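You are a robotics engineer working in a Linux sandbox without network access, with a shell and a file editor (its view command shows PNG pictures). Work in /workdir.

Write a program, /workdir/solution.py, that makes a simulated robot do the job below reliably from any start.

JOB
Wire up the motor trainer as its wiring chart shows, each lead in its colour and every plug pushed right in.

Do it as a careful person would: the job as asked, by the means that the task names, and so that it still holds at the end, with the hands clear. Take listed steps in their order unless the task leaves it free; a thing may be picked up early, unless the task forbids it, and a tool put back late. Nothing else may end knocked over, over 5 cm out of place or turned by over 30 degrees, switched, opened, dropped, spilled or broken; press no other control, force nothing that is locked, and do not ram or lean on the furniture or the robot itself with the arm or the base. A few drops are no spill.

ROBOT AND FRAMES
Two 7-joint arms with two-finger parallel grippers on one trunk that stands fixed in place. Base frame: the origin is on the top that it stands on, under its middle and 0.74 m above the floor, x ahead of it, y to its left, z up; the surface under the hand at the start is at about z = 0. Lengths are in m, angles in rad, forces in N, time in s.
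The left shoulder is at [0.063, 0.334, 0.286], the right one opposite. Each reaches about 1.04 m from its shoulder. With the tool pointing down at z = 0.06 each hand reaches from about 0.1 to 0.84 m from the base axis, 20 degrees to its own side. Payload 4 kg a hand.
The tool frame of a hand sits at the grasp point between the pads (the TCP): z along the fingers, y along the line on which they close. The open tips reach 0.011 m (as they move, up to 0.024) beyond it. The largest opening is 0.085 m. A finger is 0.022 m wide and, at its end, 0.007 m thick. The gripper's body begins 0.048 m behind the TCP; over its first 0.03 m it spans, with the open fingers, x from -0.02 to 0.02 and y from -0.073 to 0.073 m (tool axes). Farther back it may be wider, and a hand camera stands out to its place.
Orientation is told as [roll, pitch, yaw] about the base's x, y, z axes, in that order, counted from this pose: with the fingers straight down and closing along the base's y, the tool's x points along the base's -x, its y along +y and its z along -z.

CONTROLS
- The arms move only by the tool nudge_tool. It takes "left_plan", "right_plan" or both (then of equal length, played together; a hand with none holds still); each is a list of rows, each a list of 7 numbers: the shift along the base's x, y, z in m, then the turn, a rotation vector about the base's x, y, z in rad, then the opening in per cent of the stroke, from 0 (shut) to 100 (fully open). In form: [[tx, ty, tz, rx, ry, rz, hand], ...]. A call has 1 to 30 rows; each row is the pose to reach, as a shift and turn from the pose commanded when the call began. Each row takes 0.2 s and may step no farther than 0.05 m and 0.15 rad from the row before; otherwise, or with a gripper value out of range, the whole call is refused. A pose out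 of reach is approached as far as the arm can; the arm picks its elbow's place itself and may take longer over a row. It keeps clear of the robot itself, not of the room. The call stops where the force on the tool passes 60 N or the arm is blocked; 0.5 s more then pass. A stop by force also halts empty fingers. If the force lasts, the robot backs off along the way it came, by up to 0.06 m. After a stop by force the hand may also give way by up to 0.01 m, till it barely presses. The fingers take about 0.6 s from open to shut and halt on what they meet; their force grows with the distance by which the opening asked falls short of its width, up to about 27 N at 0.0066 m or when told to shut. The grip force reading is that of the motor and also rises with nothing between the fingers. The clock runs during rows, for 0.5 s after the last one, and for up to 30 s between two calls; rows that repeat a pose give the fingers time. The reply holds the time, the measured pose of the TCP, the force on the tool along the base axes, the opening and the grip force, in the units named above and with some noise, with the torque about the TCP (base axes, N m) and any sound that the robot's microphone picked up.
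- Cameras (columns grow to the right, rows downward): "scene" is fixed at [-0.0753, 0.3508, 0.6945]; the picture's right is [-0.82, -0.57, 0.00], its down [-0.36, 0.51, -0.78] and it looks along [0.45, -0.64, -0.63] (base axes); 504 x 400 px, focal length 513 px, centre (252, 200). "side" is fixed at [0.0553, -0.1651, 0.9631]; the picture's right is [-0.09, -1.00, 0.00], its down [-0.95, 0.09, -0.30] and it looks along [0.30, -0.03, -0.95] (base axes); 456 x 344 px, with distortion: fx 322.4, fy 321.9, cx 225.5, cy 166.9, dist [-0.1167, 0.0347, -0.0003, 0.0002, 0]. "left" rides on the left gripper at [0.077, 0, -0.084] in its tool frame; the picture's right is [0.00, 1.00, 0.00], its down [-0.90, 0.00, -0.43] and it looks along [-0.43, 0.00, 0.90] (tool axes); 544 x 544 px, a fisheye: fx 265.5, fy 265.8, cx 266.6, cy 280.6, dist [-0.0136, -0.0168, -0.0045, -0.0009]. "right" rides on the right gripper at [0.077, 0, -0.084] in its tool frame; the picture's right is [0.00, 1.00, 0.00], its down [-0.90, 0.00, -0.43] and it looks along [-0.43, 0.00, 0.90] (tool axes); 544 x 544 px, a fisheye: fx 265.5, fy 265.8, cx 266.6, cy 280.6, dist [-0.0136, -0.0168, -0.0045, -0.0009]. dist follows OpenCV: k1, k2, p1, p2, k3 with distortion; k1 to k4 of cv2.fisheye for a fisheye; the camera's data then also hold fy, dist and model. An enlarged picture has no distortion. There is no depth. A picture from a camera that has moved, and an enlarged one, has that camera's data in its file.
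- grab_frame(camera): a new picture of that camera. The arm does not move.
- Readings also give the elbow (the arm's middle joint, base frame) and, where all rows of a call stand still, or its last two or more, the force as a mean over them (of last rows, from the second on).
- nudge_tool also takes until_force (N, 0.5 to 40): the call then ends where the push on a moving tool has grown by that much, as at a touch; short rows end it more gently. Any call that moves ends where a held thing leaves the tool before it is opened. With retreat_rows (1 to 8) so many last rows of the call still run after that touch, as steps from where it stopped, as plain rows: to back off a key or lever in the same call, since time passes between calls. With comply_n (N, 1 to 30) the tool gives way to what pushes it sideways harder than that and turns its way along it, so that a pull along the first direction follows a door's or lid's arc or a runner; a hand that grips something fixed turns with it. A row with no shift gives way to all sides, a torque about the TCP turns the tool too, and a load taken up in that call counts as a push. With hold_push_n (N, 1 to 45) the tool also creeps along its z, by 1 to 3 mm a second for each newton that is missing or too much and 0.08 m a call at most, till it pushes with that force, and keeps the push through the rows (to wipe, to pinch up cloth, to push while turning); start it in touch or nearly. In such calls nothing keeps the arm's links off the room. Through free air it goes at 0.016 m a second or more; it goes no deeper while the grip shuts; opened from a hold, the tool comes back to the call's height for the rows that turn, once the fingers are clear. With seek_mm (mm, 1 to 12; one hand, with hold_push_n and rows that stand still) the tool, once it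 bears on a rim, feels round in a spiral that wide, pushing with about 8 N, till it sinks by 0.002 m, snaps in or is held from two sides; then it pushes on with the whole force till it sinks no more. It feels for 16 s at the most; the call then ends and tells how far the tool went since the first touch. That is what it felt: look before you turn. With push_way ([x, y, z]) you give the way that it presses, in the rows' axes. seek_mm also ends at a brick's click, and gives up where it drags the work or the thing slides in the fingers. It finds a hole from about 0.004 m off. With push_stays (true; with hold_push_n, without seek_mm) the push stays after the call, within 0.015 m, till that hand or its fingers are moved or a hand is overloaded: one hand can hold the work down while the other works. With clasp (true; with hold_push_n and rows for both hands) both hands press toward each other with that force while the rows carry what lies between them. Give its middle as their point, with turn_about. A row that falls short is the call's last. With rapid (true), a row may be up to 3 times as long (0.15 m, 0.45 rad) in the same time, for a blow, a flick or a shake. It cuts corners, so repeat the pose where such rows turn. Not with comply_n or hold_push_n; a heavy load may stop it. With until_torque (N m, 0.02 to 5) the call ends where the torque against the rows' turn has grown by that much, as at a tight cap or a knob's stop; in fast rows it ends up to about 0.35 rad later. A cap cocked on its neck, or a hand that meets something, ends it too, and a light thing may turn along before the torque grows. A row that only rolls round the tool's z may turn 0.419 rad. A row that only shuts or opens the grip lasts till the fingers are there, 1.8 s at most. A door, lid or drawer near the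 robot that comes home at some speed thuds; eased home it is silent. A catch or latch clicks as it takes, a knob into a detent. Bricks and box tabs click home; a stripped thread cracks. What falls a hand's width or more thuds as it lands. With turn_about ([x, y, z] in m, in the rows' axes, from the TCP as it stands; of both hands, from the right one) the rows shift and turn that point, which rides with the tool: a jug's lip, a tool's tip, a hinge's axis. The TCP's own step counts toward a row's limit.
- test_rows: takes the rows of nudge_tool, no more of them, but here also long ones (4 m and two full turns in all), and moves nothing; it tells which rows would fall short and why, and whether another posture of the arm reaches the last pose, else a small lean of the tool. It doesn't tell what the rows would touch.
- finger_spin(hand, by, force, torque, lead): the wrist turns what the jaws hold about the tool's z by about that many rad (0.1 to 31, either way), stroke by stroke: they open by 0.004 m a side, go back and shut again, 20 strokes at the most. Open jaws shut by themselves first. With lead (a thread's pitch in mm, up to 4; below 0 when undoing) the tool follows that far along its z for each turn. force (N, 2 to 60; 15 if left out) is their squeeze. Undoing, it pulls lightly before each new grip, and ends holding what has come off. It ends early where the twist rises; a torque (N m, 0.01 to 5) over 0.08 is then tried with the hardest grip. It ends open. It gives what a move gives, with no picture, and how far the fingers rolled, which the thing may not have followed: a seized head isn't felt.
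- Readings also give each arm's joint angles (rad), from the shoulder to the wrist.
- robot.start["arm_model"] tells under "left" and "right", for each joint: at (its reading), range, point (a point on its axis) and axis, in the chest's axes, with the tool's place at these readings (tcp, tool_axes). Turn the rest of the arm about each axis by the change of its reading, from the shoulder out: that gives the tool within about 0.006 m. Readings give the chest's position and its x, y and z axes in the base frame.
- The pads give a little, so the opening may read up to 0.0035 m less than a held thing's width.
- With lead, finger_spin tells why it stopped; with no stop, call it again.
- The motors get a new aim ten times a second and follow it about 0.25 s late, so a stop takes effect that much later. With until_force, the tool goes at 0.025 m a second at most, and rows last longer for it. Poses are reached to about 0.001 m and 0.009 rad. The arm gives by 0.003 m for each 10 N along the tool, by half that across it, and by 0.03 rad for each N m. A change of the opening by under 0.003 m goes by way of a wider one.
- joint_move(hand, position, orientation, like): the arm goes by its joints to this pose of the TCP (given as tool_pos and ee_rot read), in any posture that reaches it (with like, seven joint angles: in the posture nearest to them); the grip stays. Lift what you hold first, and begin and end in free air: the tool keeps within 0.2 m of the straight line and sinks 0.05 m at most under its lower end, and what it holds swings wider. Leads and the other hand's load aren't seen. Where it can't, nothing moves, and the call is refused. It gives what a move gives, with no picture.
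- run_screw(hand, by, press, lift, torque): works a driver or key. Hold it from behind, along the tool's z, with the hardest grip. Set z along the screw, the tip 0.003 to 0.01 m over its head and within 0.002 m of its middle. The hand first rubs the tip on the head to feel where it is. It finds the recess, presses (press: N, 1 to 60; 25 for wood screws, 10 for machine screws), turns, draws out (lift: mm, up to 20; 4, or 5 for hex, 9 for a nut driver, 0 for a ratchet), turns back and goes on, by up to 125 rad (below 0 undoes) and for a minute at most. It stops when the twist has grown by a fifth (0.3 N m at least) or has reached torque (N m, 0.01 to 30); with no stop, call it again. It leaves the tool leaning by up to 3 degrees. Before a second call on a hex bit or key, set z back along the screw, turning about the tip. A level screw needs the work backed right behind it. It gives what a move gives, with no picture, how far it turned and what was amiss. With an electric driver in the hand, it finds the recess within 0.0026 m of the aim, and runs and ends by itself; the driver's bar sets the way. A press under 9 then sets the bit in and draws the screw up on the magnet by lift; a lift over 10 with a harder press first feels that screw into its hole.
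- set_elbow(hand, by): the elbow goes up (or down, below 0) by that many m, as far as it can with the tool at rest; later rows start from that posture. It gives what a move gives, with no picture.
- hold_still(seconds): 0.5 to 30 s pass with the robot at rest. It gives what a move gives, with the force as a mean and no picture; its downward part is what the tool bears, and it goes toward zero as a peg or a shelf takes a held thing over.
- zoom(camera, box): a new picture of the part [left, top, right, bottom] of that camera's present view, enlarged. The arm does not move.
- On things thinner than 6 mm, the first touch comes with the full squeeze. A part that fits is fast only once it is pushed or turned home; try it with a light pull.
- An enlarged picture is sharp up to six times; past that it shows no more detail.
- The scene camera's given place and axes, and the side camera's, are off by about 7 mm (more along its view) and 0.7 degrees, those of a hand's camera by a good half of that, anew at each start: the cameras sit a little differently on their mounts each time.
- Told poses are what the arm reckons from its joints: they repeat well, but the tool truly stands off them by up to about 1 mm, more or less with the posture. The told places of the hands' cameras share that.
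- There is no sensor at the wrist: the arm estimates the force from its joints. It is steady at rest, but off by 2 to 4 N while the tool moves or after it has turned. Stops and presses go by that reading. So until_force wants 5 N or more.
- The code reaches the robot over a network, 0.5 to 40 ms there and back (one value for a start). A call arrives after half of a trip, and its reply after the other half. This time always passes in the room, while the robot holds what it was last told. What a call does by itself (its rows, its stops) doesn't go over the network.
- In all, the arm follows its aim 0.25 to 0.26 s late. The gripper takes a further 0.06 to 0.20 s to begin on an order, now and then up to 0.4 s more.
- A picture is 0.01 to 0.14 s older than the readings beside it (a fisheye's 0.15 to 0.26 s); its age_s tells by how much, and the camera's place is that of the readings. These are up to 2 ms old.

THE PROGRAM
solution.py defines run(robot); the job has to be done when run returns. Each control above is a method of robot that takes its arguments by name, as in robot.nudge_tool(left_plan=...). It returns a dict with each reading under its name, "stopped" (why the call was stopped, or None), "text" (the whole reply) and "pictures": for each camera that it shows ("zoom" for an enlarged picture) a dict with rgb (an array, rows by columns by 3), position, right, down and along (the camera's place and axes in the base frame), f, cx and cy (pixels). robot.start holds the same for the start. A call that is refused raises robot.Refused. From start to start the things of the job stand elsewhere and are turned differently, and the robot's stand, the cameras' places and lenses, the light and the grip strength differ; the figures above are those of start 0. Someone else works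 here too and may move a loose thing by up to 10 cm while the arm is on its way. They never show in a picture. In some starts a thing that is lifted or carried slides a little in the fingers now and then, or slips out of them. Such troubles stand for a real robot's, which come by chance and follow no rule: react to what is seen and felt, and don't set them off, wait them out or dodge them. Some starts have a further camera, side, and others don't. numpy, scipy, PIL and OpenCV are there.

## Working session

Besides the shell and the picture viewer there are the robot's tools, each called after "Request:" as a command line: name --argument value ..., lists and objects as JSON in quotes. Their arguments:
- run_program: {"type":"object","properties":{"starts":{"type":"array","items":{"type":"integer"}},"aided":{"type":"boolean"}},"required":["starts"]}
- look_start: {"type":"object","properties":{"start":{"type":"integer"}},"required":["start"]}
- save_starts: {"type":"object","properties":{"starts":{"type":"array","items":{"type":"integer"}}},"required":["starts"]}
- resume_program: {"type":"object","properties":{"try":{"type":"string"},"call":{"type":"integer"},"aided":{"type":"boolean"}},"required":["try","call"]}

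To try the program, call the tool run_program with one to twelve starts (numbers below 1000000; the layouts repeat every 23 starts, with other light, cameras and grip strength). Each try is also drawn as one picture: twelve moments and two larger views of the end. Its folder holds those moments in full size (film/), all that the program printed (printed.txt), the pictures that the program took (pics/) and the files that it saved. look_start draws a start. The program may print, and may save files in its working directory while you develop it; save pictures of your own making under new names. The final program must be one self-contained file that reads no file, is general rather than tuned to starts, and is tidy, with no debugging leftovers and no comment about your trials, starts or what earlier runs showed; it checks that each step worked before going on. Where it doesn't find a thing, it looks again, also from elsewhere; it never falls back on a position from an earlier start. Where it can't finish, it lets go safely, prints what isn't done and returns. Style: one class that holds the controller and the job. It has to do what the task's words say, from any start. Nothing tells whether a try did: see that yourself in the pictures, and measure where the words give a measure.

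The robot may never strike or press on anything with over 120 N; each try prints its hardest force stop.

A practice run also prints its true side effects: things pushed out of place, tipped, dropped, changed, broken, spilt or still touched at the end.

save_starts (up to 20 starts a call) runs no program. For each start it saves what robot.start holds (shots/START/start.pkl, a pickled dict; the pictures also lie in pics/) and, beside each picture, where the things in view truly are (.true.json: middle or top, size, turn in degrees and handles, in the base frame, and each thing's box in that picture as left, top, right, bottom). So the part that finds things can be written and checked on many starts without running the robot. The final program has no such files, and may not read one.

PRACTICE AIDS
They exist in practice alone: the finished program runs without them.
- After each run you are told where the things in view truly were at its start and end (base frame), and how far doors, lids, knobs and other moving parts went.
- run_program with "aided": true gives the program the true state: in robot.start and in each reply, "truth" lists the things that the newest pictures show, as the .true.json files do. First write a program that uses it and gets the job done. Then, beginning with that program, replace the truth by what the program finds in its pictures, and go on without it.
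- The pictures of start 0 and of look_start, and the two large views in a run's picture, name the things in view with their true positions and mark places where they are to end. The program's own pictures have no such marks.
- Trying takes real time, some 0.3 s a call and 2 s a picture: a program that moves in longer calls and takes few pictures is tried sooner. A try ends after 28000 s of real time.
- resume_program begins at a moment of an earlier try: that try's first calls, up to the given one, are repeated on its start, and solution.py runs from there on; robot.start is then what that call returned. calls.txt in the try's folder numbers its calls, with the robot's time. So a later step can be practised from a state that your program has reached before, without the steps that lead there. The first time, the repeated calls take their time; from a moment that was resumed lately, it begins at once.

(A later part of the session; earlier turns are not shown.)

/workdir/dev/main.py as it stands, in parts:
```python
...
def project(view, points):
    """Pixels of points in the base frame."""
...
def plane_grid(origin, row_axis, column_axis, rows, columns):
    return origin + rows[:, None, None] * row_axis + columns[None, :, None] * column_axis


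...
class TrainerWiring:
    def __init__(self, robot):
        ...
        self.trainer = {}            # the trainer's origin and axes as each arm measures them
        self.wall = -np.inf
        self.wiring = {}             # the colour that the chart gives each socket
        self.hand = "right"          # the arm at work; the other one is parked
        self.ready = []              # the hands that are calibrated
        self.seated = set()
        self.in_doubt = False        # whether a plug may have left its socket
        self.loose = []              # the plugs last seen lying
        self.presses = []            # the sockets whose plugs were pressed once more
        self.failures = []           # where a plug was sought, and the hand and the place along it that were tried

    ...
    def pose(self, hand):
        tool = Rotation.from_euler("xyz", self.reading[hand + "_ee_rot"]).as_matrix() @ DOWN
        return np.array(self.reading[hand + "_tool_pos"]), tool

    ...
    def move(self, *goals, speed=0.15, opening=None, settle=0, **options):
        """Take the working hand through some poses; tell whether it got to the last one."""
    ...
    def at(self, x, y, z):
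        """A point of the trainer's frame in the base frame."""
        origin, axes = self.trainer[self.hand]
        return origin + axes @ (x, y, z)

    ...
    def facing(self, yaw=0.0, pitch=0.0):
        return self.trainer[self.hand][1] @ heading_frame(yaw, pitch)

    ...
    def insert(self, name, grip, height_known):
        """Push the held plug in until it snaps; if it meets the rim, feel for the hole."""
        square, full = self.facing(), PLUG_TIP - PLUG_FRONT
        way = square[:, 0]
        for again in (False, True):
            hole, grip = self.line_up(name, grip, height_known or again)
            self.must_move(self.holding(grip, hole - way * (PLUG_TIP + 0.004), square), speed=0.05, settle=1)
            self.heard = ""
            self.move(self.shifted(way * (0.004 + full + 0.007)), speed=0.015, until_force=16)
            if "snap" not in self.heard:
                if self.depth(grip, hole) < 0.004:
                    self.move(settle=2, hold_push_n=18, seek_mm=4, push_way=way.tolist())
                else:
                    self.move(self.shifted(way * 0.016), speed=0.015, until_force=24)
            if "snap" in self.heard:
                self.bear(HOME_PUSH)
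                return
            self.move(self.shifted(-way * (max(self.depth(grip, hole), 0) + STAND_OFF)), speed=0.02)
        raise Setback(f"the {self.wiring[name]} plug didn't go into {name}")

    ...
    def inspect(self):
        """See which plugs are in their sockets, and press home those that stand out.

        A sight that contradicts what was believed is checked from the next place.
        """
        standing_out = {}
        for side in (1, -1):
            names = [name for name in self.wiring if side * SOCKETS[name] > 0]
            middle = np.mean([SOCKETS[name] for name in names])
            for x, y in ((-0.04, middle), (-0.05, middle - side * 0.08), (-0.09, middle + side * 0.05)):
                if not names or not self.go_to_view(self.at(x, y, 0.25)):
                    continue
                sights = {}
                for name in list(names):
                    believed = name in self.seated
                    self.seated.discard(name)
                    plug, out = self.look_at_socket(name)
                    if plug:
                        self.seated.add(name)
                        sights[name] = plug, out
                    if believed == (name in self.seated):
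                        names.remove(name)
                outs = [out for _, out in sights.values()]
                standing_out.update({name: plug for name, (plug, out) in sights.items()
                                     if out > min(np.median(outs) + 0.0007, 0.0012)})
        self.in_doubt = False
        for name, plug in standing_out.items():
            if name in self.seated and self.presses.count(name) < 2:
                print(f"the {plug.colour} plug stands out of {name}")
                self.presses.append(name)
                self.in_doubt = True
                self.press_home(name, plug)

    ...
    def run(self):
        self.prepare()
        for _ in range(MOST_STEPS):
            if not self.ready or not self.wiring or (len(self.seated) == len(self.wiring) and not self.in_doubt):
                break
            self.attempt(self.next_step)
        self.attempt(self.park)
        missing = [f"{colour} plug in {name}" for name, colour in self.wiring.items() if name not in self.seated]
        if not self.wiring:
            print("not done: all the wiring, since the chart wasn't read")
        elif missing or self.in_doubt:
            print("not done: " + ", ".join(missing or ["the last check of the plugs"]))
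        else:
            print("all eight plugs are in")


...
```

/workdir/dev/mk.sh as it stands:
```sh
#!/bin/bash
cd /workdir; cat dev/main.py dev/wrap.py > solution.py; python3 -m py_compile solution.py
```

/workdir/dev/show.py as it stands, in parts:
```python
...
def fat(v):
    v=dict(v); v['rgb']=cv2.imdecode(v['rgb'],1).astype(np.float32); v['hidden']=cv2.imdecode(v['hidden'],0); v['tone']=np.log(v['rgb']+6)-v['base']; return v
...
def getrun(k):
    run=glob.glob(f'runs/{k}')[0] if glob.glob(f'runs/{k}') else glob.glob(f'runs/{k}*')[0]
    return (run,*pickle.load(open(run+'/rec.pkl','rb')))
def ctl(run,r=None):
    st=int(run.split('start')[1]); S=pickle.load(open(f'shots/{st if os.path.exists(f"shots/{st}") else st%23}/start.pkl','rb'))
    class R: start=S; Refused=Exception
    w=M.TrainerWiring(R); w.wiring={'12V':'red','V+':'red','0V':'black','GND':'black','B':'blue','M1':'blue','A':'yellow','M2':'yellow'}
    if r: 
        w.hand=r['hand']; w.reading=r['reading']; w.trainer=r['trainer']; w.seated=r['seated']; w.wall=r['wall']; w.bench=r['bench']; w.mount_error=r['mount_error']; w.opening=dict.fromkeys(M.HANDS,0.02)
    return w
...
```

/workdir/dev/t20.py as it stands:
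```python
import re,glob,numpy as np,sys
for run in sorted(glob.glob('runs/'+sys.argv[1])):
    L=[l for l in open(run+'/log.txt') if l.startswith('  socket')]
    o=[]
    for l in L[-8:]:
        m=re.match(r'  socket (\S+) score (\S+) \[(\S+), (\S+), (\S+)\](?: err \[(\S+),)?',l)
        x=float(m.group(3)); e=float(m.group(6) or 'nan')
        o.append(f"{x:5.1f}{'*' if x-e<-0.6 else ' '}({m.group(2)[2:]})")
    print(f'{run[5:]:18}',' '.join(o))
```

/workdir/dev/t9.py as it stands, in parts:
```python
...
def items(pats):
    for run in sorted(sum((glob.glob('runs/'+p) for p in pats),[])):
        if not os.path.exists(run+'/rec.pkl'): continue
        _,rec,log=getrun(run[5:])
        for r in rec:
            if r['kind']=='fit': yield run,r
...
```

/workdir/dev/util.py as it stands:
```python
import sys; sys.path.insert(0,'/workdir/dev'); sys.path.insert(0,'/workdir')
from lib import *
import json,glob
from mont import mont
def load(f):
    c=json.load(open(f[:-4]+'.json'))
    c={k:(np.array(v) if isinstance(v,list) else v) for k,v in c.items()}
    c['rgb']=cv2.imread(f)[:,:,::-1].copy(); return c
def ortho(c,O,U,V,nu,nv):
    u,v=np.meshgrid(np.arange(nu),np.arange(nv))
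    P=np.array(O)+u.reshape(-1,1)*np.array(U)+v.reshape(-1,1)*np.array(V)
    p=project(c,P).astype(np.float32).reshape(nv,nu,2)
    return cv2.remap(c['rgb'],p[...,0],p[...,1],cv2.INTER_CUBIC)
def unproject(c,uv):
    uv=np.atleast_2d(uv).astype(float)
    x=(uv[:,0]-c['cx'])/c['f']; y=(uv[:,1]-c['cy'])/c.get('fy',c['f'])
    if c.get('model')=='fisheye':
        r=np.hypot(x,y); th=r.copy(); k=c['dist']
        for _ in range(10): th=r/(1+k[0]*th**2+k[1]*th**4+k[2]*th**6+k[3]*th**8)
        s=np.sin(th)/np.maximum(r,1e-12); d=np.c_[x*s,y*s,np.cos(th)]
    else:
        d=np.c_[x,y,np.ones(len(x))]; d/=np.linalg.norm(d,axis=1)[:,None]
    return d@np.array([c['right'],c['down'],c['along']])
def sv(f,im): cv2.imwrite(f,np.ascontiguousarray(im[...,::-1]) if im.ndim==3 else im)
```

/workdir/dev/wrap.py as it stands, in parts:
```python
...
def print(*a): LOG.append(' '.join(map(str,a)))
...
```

```bash
cd /workdir; grep -n "FAULT\|socket\|stands\|depth" runs/017_start7/log.txt | cut -c1-150 | head -60; n=$(grep -n "stands out of M1" runs/017_start7/log.txt | head -1 | cut -d: -f1); sed -n "$n,+14p" runs/017_start7/log.txt | cut -c1-200; python3 dev/t20.py '017*'
```

```text
86:  depth 15.4
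125:  FAULT partly in M1 6.5
164:  depth 14.3
196:  FAULT lost before GND
208:  socket 12V score 0.00 [-0.0, 0.1, 0.0] err [32.6, 40.6, 29.0] yaw 0.2/13.0 pitch -0.1/0 z [0.001, 0.014]
210:  socket 0V score 0.00 [0.0, -0.0, 0.0] err [57.5, -55.2, 29.0] yaw -0.3/38.0 pitch -0.0/0 z [0.001, 0.014]
212:  socket V+ score 0.97 [0.7, 0.9, 0.0] err [-0.3, 0.5, -0.0] yaw -0.5/0.0 pitch 0.4/0 z [0.03, 0.042]
214:  socket GND score 0.11 [-10.3, -0.3, 0.1] err [17.9, 8.2, 28.3] yaw 4.1/-9.0 pitch 0.8/4 z [-0.001, 0.017]
218:  socket A score 0.00 [1.2, 0.0, 0.0] err [109.4, 126.0, 28.9] yaw -0.2/-32.0 pitch -0.0/0 z [0.001, 0.013]
220:  socket B score 0.95 [0.4, 1.2, 0.1] err [-1.1, 0.8, 0.1] yaw -0.5/0.0 pitch 0.1/0 z [0.03, 0.042]
222:  socket M1 score 0.79 [-9.9, 1.2, 0.1] err [-2.6, 0.8, 2.1] yaw -0.7/1.0 pitch -0.2/-5 z [0.025, 0.043]
224:  socket M2 score 0.00 [0.6, 0.1, -0.0] err [108.7, 0.5, 29.0] yaw 0.1/-32.0 pitch 0.0/0 z [0.001, 0.013]
225:the blue plug stands out of M1
237:  socket 12V score 0.00 [0.0, 0.0, 0.0] err [32.3, 40.7, 29.0] yaw -0.3/13.0 pitch -0.0/0 z [0.001, 0.014]
239:  socket 0V score 0.00 [0.0, -0.1, -0.0] err [57.8, -54.9, 29.0] yaw -0.5/38.0 pitch 0.0/0 z [0.001, 0.014]
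241:  socket V+ score 0.97 [0.5, 0.9, -0.0] err [-0.5, 0.5, -0.1] yaw -0.4/0.0 pitch 0.3/0 z [0.03, 0.042]
243:  socket GND score 0.12 [-10.1, -0.3, 0.1] err [18.0, 8.2, 28.3] yaw 3.7/-9.0 pitch 0.7/4 z [-0.001, 0.017]
247:  socket A score 0.00 [0.7, 0.0, 0.0] err [109.0, 126.0, 28.9] yaw -0.2/-32.0 pitch -0.0/0 z [0.001, 0.013]
249:  socket B score 0.92 [0.6, 1.1, 0.2] err [-0.9, 0.7, 0.2] yaw -0.6/0.0 pitch -0.0/0 z [0.03, 0.042]
251:  socket M1 score 0.97 [-2.9, 0.8, -0.1] err [-1.7, 0.4, -0.2] yaw -0.3/0.0 pitch 0.2/-1 z [0.029, 0.042]
253:  socket M2 score 0.00 [0.6, 0.0, -0.0] err [108.7, 0.9, 29.0] yaw -0.1/-32.0 pitch 0.0/0 z [0.001, 0.013]
254:the blue plug stands out of M1
266:  socket 12V score 0.00 [0.0, 0.0, 0.0] err [32.3, 40.7, 29.0] yaw -0.3/13.0 pitch -0.0/0 z [0.001, 0.014]
268:  socket 0V score 0.00 [0.0, -0.0, 0.0] err [57.5, -55.2, 29.0] yaw -0.3/38.0 pitch -0.0/0 z [0.001, 0.014]
270:  socket V+ score 0.97 [0.7, 1.1, -0.0] err [-0.3, 0.6, -0.1] yaw -0.4/0.0 pitch 0.3/0 z [0.03, 0.042]
272:  socket GND score 0.11 [-9.7, -0.4, 0.1] err [18.4, 8.3, 28.3] yaw 3.5/-9.0 pitch 0.6/4 z [-0.001, 0.017]
276:  socket A score 0.00 [0.9, -0.0, 0.0] err [109.0, 126.1, 29.0] yaw -0.3/-32.0 pitch -0.0/0 z [0.001, 0.013]
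278:  socket B score 0.92 [0.4, 1.3, 0.2] err [-1.1, 0.8, 0.1] yaw -0.5/0.0 pitch 0.1/0 z [0.03, 0.042]
280:  socket M1 score 0.97 [0.6, 1.2, 0.0] err [-1.2, 0.8, -0.0] yaw -0.7/0.0 pitch 0.3/-1 z [0.029, 0.042]
282:  socket M2 score 0.00 [0.6, 0.1, -0.0] err [108.7, 0.1, 29.1] yaw 0.3/-32.0 pitch 0.1/0 z [0.001, 0.013]
315:  FAULT partly in GND 9.5
352:  depth 14.2
389:  depth 14.5
416:  FAULT lost on the way
430:  socket 12V score 0.89 [0.7, 1.0, 0.6] err [0.1, 0.5, 0.6] yaw -0.2/0.0 pitch -0.1/0 z [0.029, 0.043]
432:  socket 0V score 0.82 [0.7, 1.3, 0.3] err [-0.0, 0.9, 0.3] yaw -0.3/0.0 pitch 0.0/1 z [0.029, 0.043]
434:  socket V+ score 0.97 [0.8, 0.9, 0.0] err [-0.2, 0.5, 0.0] yaw -0.4/0.0 pitch 0.3/0 z [0.03, 0.042]
436:  socket GND score 0.88 [-5.3, 0.9, -0.7] err [-0.5, 0.5, -0.6] yaw -0.1/0.0 pitch -0.8/0 z [0.029, 0.043]
440:  socket A score 0.00 [0.6, -0.0, -0.0] err [79.6, 85.2, 9.0] yaw -0.5/-23.0 pitch 0.0/-16 z [0.014, 0.041]
442:  socket B score 0.93 [0.2, 1.2, 0.1] err [-1.3, 0.7, 0.1] yaw -0.6/0.0 pitch -0.0/0 z [0.03, 0.042]
444:  socket M1 score 0.97 [0.1, 1.1, -0.0] err [-1.6, 0.6, -0.1] yaw -0.6/0.0 pitch 0.2/-1 z [0.029, 0.042]
446:  socket M2 score 0.00 [0.3, 0.1, -0.0] err [79.3, -40.5, 9.0] yaw 0.2/-23.0 pitch 0.1/-16 z [0.014, 0.041]
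447:the black plug stands out of GND
459:  socket 12V score 0.90 [0.5, 0.8, 0.6] err [-0.1, 0.4, 0.5] yaw -0.6/0.0 pitch -0.0/0 z [0.029, 0.043]
461:  socket 0V score 0.93 [0.5, 1.1, 0.2] err [-0.2, 0.7, 0.2] yaw -0.2/0.0 pitch -0.1/0 z [0.029, 0.043]
463:  socket V+ score 0.97 [0.6, 0.9, -0.0] err [-0.4, 0.5, -0.1] yaw -0.4/0.0 pitch 0.3/0 z [0.03, 0.042]
465:  socket GND score 0.95 [0.5, 1.0, -0.2] err [-0.6, 0.5, -0.3] yaw -0.4/0.0 pitch 0.0/0 z [0.029, 0.042]
469:  socket A score 0.00 [1.2, -0.0, -0.0] err [80.2, 85.2, 9.0] yaw -0.5/-23.0 pitch 0.0/-16 z [0.014, 0.041]
471:  socket B score 0.94 [0.4, 1.2, 0.1] err [-1.1, 0.7, 0.1] yaw -0.6/0.0 pitch 0.0/0 z [0.03, 0.042]
473:  socket M1 score 0.97 [0.4, 1.1, -0.0] err [-1.3, 0.7, -0.1] yaw -0.6/0.0 pitch 0.3/-1 z [0.029, 0.042]
475:  socket M2 score 0.00 [0.4, 0.1, -0.0] err [79.4, -40.5, 9.0] yaw 0.2/-23.0 pitch 0.1/-16 z [0.014, 0.041]
507:  depth 13.4
541:  depth 13.7
549:  socket 12V score 0.90 [0.5, 0.8, 0.6] err [-0.0, 0.4, 0.6] yaw -0.5/0.0 pitch -0.1/0 z [0.029, 0.043]
551:  socket 0V score 0.88 [0.7, 1.3, 0.2] err [-0.0, 0.9, 0.2] yaw -0.1/0.0 pitch -0.0/0 z [0.029, 0.043]
553:  socket V+ score 0.97 [0.6, 0.9, -0.1] err [-0.3, 0.5, -0.1] yaw -0.5/0.0 pitch 0.3/0 z [0.03, 0.042]
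555:  socket GND score 0.95 [0.6, 0.9, -0.3] err [-0.5, 0.5, -0.3] yaw -0.4/0.0 pitch 0.1/0 z [0.029, 0.042]
559:  socket A score 0.88 [0.3, 1.0, 0.5] err [-1.0, 0.6, 0.4] yaw -0.2/0.0 pitch 0.2/0 z [0.03, 0.042]
561:  socket B score 0.94 [0.4, 1.2, 0.2] err [-1.1, 0.8, 0.2] yaw -0.6/0.0 pitch -0.1/0 z [0.03, 0.042]
563:  socket M1 score 0.97 [0.4, 1.0, 0.0] err [-1.3, 0.6, -0.0] yaw -0.6/0.0 pitch 0.2/-1 z [0.029, 0.042]
the blue plug stands out of M1
   #148 joint l t=204.9 [0.4113, -0.2439, 0.1393] [0.0, 0.0, -0.005] F [0.2, 0.2, 1.6] w 0.0201  ('q', [1.018, 1.04, -0.01, 0.691, 0.01, 1.41, 2.122], [1.03, 1.04, 0.03, 0.69, -0.02, 1.41, 2.14]) 
   #149 nudge l t=206.2 [0.4111, -0.2441, 0.0779] [0.0, 0.0, -0.005] F [1.1, 1.2, 0.5] w 0.0201   
   #150 nudge l t=207.9 [0.411, -0.2437, 0.0526] [0.002, 0.0, -0.005] F [-0.2, -1.7, -0.3] w 0.0201 {'until_force': 6}  
   #151 nudge l t=209.1 [0.411, -0.2451, 0.0532] [-0.002, -0.002, -0.009] F [0.9, -3.5, 0.0] w 0.0125   
   #152 nudge l t=211.5 [0.4183, -0.2455, 0.0534] [0.007, 0.026, -0.009] F [-1.3, -1.8, 1.0] w 0.0119 {'until_force': 24}  ["stopped in row 9 (left hand): the force on the tool changed by as much as w
   #153 nudge l t=212.4 [0.4183, -0.2454, 0.0534] [0.008, 0.026, -0.009] F [-2.1, -0.9, 1.1] w 0.0119   
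   #154 nudge l t=213.7 [0.4183, -0.2454, 0.0534] [0.008, 0.026, -0.009] F [-1.6, 0.6, 0.8] w 0.0195   
   #155 nudge l t=214.8 [0.4199, -0.2458, 0.1403] [0.007, 0.026, -0.009] F [-1.0, 1.4, -1.3] w 0.0195   
   #156 joint l t=217.2 [0.4817, -0.0536, 0.1653] [0.002, 0.0, -0.002] F [-0.6, -0.3, -1.2] w 0.0195  ('q', [0.686, 0.737, -0.096, 1.239, 0.072, 1.169, 2.356], [0.7, 0.74, -0.06, 1.24, 0.05, 1.17, 2.3
   #157 nudge l t=218.2 [0.4816, -0.0536, 0.1649] [0.003, 0.0, -0.002] F [-1.2, 0.5, -1.1] w 0.0195   
   #158 zoom
  socket 12V score 0.00 [0.0, 0.0, 0.0] err [32.3, 40.7, 29.0] yaw -0.3/13.0 pitch -0.0/0 z [0.001, 0.014]
   #159 zoom
  socket 0V score 0.00 [0.0, -0.1, -0.0] err [57.8, -54.9, 29.0] yaw -0.5/38.0 pitch 0.0/0 z [0.001, 0.014]
017_start0           1.0 (98)   1.0 (63)   1.0 (97)   1.1 (83)   0.9 (90)   1.0 (98)   0.9 (96)   0.9 (97)
017_start12          0.8 (91)   0.9 (94)   0.9 (97)   1.0 (95)   0.6 (86)   0.7 (86)   0.8 (92)   0.7 (97)
017_start2           0.7 (86)   0.8 (69)   0.8 (98)   0.7 (95)   1.0 (89)   1.2 (72)   1.2 (80)   1.2 (72)
017_start7           0.5 (90)   0.7 (88)   0.6 (97)   0.6 (95)   0.3 (88)   0.4 (94)   0.4 (97)   0.4 (97)
```

View /workdir/runs/017_start7/film.png

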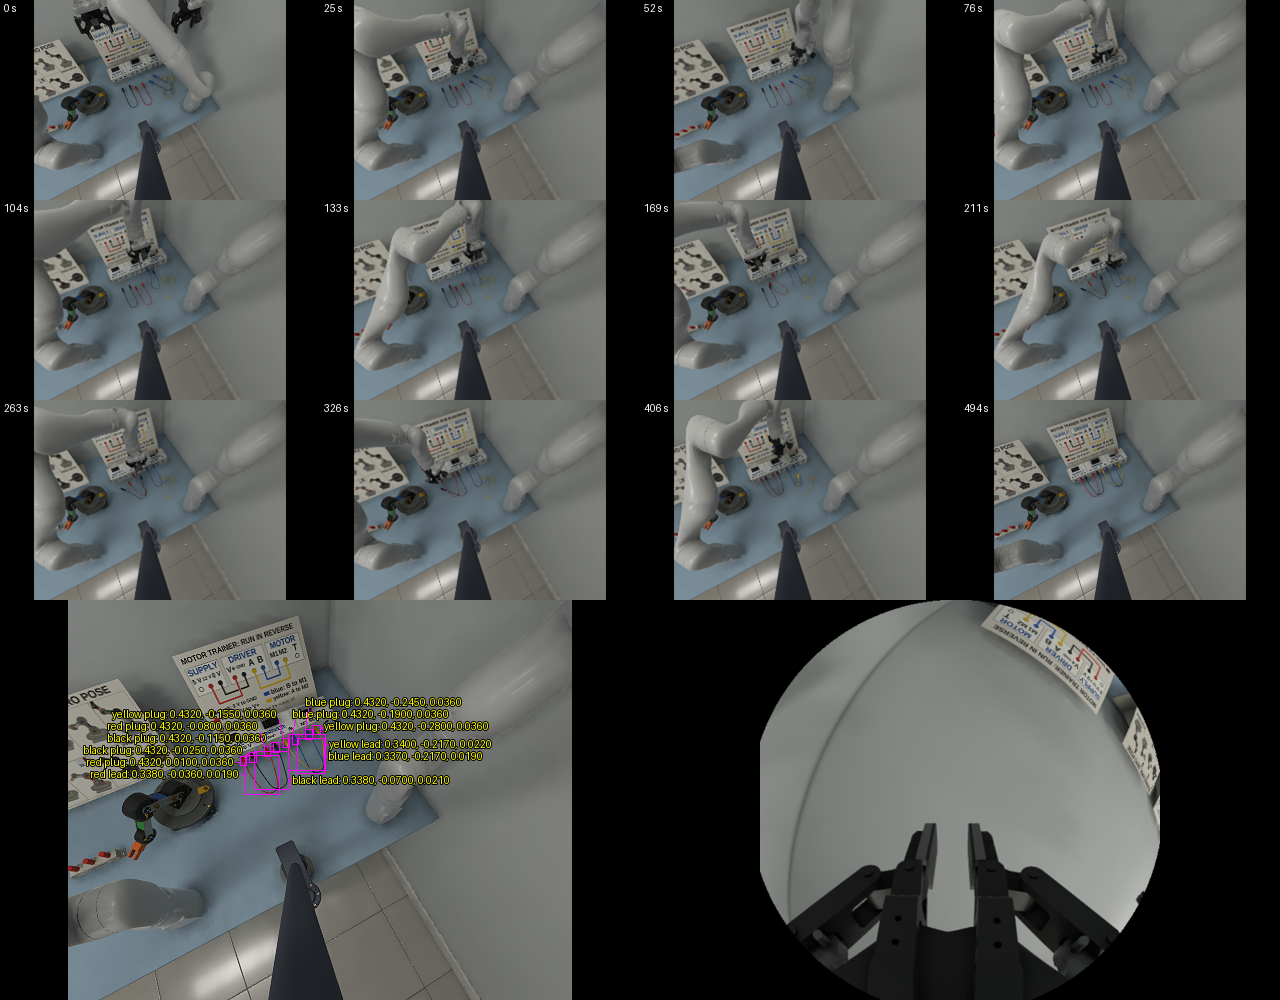

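```bash
cd /workdir; grep -l seek_mm runs/*/log.txt; f=$(grep -l seek_mm runs/*/log.txt | tail -1); grep -B3 -A5 seek_mm $f | cut -c1-330; cat > dev/t19.py <<'E'
from show import *
for run in sorted(glob.glob('runs/0*')):
    if not os.path.exists(run+'/rec.pkl'): continue
    try: _,log=pickle.load(open(run+'/rec.pkl','rb'))
    except Exception as e: continue
    for i,(n,name,kw,r) in enumerate(log):
        if 'seek_mm' in kw: print(run,n,repr(r['stopped']),[l for l in r['text'].split('\n') if not l.startswith(('t:','left','right','chest'))])
E
python3 dev/t19.py; grep -h -B3 -A2 "  depth" runs/017_start0/log.txt | cut -c1-130 | head -40
```

```text
runs/013_start13/log.txt
runs/016_start5150/log.txt
  lineup hole [0.0, 0.0, 0.0] grip [-4.1, -0.0, 16.3] -> [-4.1, -0.9, 18.4] turn [-0.1, 1.7, 0.8]
   #129 nudge l t=216.7 [0.3583, -0.0249, 0.0552] [-0.002, 0.035, 0.012] F [1.3, -1.8, 0.1] w 0.0123   
   #130 nudge l t=218.6 [0.3645, -0.0252, 0.0558] [0.005, 0.039, 0.011] F [-0.6, 0.4, 2.2] w 0.0123 {'until_force': 16}  ["stopped in row 7 (left hand): the force on the tool changed by as much as was asked; the commanded pose now lies on the row's line, as far along as th"]
   #131 nudge l t=222.5 [0.3772, -0.0247, 0.0563] [-0.003, 0.079, 0.002] F [-2.2, 0.5, 0.2] w 0.0123 {'seek_mm': 4}  ['the left tool went since the first touch: [0.0067, 0.0005, 0.0005]', 'heard: snap', 'stopped in row 3 (left hand): it sank and bears again, or is held from two sides; the commanded pose is now the measured one']
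  depth 14.2
   #132 nudge l t=223.6 [0.3772, -0.0247, 0.0564] [-0.003, 0.079, 0.002] F [-0.9, 0.5, 0.8] w 0.02   
   #133 nudge l t=224.7 [0.3837, -0.0242, 0.141] [-0.005, 0.079, 0.002] F [-0.9, 0.2, -0.4] w 0.02   
the black plug snapped into 0V
   #134 joint l t=226.3 [0.3218, -0.1456, 0.2347] [0.005, 0.002, 0.003] F [-2.1, 0.8, 1.1] w 0.02  ('q', [0.909, 0.635, -0.293, 1.227, 0.178, 1.309, 1.944], [0.92, 0.63, -0.27, 1.23, 0.17, 1.3, 1.95]) 
runs/010_start1 126 'stopped in row 3 (right hand): it sank and bears again, or is held from two sides; the commanded pose is now the measured one' ['the right tool went since the first touch: [0.0068, 0.0003, 0.0016]', 'head pan, tilt: [-0.538, 1.108]', 'heard: snap', 'stopped in row 3 (right hand): it sank and bears again, or is held from two sides; the commanded pose is now the measured one']
runs/012_start0 199 'stopped in row 3 (right hand): it sank and bears again, or is held from two sides; the commanded pose is now the measured one' ['the right tool went since the first touch: [0.0069, 0.0002, 0.0007]', 'heard: snap', 'stopped in row 3 (right hand): it sank and bears again, or is held from two sides; the commanded pose is now the measured one']
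runs/012_start8 220 'stopped in row 3 (left hand): it sank and bears again, or is held from two sides; the commanded pose is now the measured one' ['the left tool went since the first touch: [0.0074, 0.0, 0.0019]', 'heard: snap', 'stopped in row 3 (left hand): it sank and bears again, or is held from two sides; the commanded pose is now the measured one']
runs/013_start13 255 None ['the right tool went since the first touch: [0.0054, 0.0012, 0.0024]']
runs/016_start5150 131 'stopped in row 3 (left hand): it sank and bears again, or is held from two sides; the commanded pose is now the measured one' ['the left tool went since the first touch: [0.0067, 0.0005, 0.0005]', 'heard: snap', 'stopped in row 3 (left hand): it sank and bears again, or is held from two sides; the commanded pose is now the measured one']
   #60 nudge l t=86.0 [0.4084, -0.1892, 0.0562] [-0.003, 0.004, 0.002] F [0.3, -0.2, -0.5] w 0.012   
   #61 nudge l t=88.3 [0.427, -0.1896, 0.0562] [0.0, 0.014, 0.0] F [-9.9, 2.3, 2.3] w 0.012 {'until_force': 16}  ['heard: snap']
   #62 nudge l t=89.5 [0.4271, -0.1897, 0.0562] [0.003, 0.021, -0.002] F [-16.5, 4.5, 4.0] w 0.012   
  depth 14.1
   #63 nudge l t=90.8 [0.4269, -0.1895, 0.0558] [-0.003, 0.005, 0.002] F [-2.8, -1.1, -1.2] w 0.012   
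   #64 nudge l t=91.9 [0.4282, -0.1892, 0.0567] [-0.003, 0.005, 0.002] F [0.2, -0.4, -0.1] w 0.0199   
--
   #107 nudge l t=149.8 [0.4088, -0.0797, 0.0559] [-0.002, -0.014, -0.001] F [-3.0, -0.6, -0.4] w 0.0123   
   #108 nudge l t=152.2 [0.4275, -0.0796, 0.0557] [0.002, -0.002, -0.004] F [-10.2, 2.0, 2.4] w 0.0123 {'until_force': 16}  ['hear
   #109 nudge l t=153.3 [0.4278, -0.0796, 0.0554] [0.005, 0.007, -0.005] F [-17.5, 5.4, 4.7] w 0.0123   
  depth 15.1
   #110 nudge l t=154.6 [0.4276, -0.0794, 0.0551] [-0.004, -0.009, -0.003] F [-0.8, 0.1, -2.8] w 0.0123   
   #111 nudge l t=155.9 [0.4284, -0.0795, 0.0559] [-0.004, -0.009, -0.003] F [1.2, 1.1, -0.1] w 0.0199   
--
   #209 nudge l t=279.1 [0.4035, -0.1148, 0.0527] [-0.004, -0.31, -0.002] F [0.7, -0.8, -0.1] w 0.0131   
   #210 nudge l t=281.4 [0.4202, -0.1148, 0.0535] [0.003, -0.304, -0.003] F [-12.2, 3.8, 5.6] w 0.0131 {'until_force': 16}  ['hear
   #211 nudge l t=282.4 [0.4204, -0.1148, 0.0536] [0.005, -0.298, -0.005] F [-18.9, 4.6, 6.7] w 0.0131   
  depth 13.0
   #212 nudge l t=283.7 [0.4202, -0.1148, 0.0532] [0.0, -0.309, -0.002] F [-1.8, 0.5, 0.3] w 0.0131   
   #213 nudge l t=284.8 [0.4212, -0.1138, 0.0521] [-0.002, -0.309, -0.003] F [-0.5, 0.8, -0.3] w 0.0199   
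--
   #233 nudge l t=314.7 [0.4081, -0.0241, 0.0569] [-0.003, 0.003, -0.002] F [-0.6, 0.2, 0.4] w 0.0131   
   #234 nudge l t=317.0 [0.4269, -0.0246, 0.0562] [-0.002, 0.014, -0.003] F [-10.9, 0.2, 2.1] w 0.0131 {'until_force': 16}  ['hear
   #235 nudge l t=318.1 [0.4274, -0.0246, 0.0558] [0.002, 0.025, -0.007] F [-18.2, 0.8, 3.2] w 0.0131   
  depth 15.1
   #236 nudge l t=319.4 [0.4274, -0.0246, 0.0556] [0.0, 0.011, -0.004] F [-2.4, -1.6, -2.9] w 0.0131   
   #237 nudge l t=321.0 [0.4285, -0.0241, 0.057] [0.0, 0.009, -0.004] F [-0.3, 0.1, -0.5] w 0.0196   
--
   #314 nudge r t=436.1 [0.4071, -0.1547, 0.0593] [-0.002, 0.005, -0.002] F [0.1, 0.1, 1.3] w 0.012   
   #315 nudge r t=438.5 [0.427, -0.155, 0.0578] [-0.003, 0.019, -0.001] F [-11.2, 0.8, 1.7] w 0.012 {'until_force': 16}  ['heard: 
   #316 nudge r t=439.6 [0.4275, -0.1548, 0.0578] [-0.002, 0.033, 0.0] F [-22.0, 0.7, 5.1] w 0.012   
  depth 15.2
   #317 nudge r t=440.9 [0.4271, -0.1549, 0.0573] [-0.002, 0.014, 0.0] F [-3.9, 1.8, -4.8] w 0.012   
   #318 nudge r t=442.6 [0.4271, -0.1549, 0.0573] [0.0, 0.015, 0.0] F [-1.4, 1.1, -1.1] w 0.0199   
--
   #338 nudge r t=469.5 [0.4067, -0.28, 0.056] [-0.002, 0.003, 0.002] F [1.5, -1.1, 0.7] w 0.0123   
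   #339 nudge r t=471.8 [0.426, -0.2801, 0.0558] [-0.003, 0.017, 0.0] F [-15.2, -1.8, 0.7] w 0.0123 {'until_force': 16}  ['heard: 
   #340 nudge r t=473.0 [0.4265, -0.2801, 0.0556] [-0.002, 0.03, -0.002] F [-25.3, -2.5, 4.0] w 0.012   
  depth 13.8
   #341 nudge r t=474.3 [0.4261, -0.28, 0.0553] [-0.001, 0.012, 0.003] F [-6.4, -0.1, -2.1] w 0.012   
```

```bash
cd /workdir; python3 - <<'E'
s=open('dev/main.py').read()
def rep(a,b,n=1):
    global s
    assert s.count(a)==n,(s.count(a),a)
    s=s.replace(a,b)
rep('''                    self.move(settle=2, hold_push_n=18, seek_mm=4, push_way=way.tolist())
''','''                    self.move(settle=2, hold_push_n=18, seek_mm=4, push_way=way.tolist())
                    self.aim[self.hand] = self.pose(self.hand)
''')
rep('''        self.presses = []            # the sockets whose plugs were pressed once more
''','''        self.standing_out = {}       # by socket, the plugs that were last seen not right in
        self.presses = []            # the sockets whose plugs were pressed once more
''')
rep('''        standing_out = {}
        for side in (1, -1):''','''        self.standing_out = {}
        for side in (1, -1):''')
rep('''                standing_out.update({name: plug for name, (plug, out) in sights.items()
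                                     if out > min(np.median(outs) + 0.0007, 0.0012)})
''','''                self.standing_out.update({name: plug for name, (plug, out) in sights.items()
                                          if out > min(np.median(outs) + 0.0007, 0.0012)})
''')
rep('''        for name, plug in standing_out.items():
            if name in self.seated and self.presses.count(name) < 2:''','''        for name, plug in self.standing_out.items():
            if name in self.seated and self.presses.count(name) < 3:''')
rep('''        missing = [f"{colour} plug in {name}" for name, colour in self.wiring.items() if name not in self.seated]
''','''        missing = [f"{colour} plug right into {name}" for name, colour in self.wiring.items()
                   if name not in self.seated or name in self.standing_out]
''')
open('dev/main.py','w').write(s)
E
rm -f v/a.png; cat > dev/t21.py <<'E'
from show import *
run,rec,log=getrun('017_start12')
r=[r for r in rec if r['kind']=='dots'][0]; w=ctl(run,r); v=fat(r['view'])
_,side,up=w.facing(0,M.CHART_LEAN).T
g=M.plane_grid(w.at(*M.CHART_MIDDLE),-up,-side,np.arange(-0.17,0.17,0.0004),np.arange(-0.25,0.25,0.0004))
im=cv2.remap(v['rgb'],*np.moveaxis(M.project(v,g).astype(np.float32),-1,0),cv2.INTER_CUBIC)
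cv2.imwrite('v/a.png',np.clip(im*220/np.percentile(im,90),0,255)[...,::-1].astype(np.uint8))
E
python3 dev/t21.py
```

```text
(no output)
```

View /workdir/v/a.png

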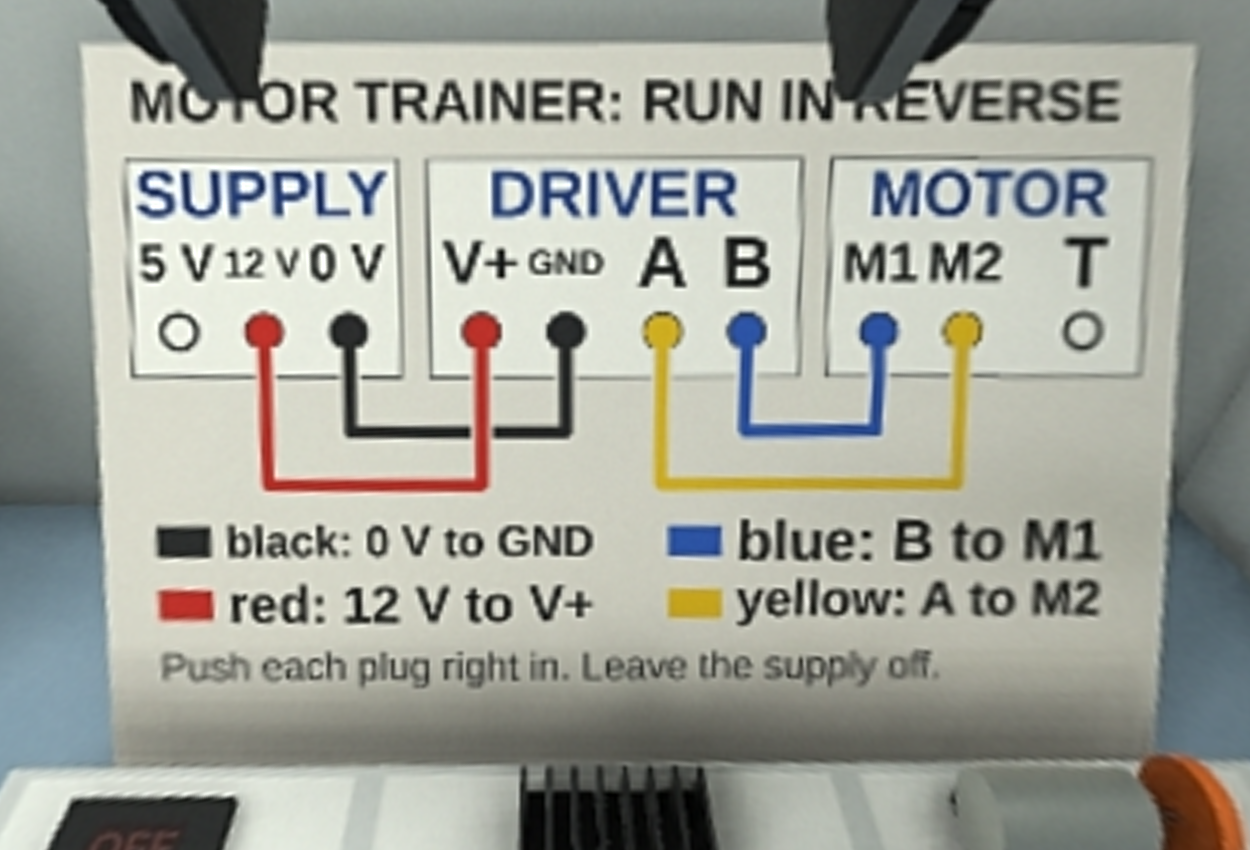

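```bash
cd /workdir; bash dev/mk.sh; cp dev/main.py dev/main_018.py; python3 - <<'E'
import random
random.seed(5)
used=set()
L=[]
for rnd in range(8):
    lay=list(range(23)); random.shuffle(lay)
    for l in lay:
        L.append(23*random.randrange(100,43000)+l)
open('dev/starts.txt','w').write('\n'.join(str(L[i:i+12]) for i in range(0,len(L),12)))
E
head -4 dev/starts.txt
```

```text
[276757, 589319, 242866, 110742, 211480, 933718, 932999, 672808, 193275, 201621, 4990, 10309]
[318013, 327085, 252304, 253231, 438364, 475079, 302082, 815090, 945472, 310968, 276134, 280828]
[727654, 714581, 267785, 88212, 388463, 36762, 541384, 611703, 29552, 829924, 633605, 554258]
[569597, 874313, 15967, 684861, 72737, 274988, 942434, 298529, 181706, 373243, 417833, 824015]
```

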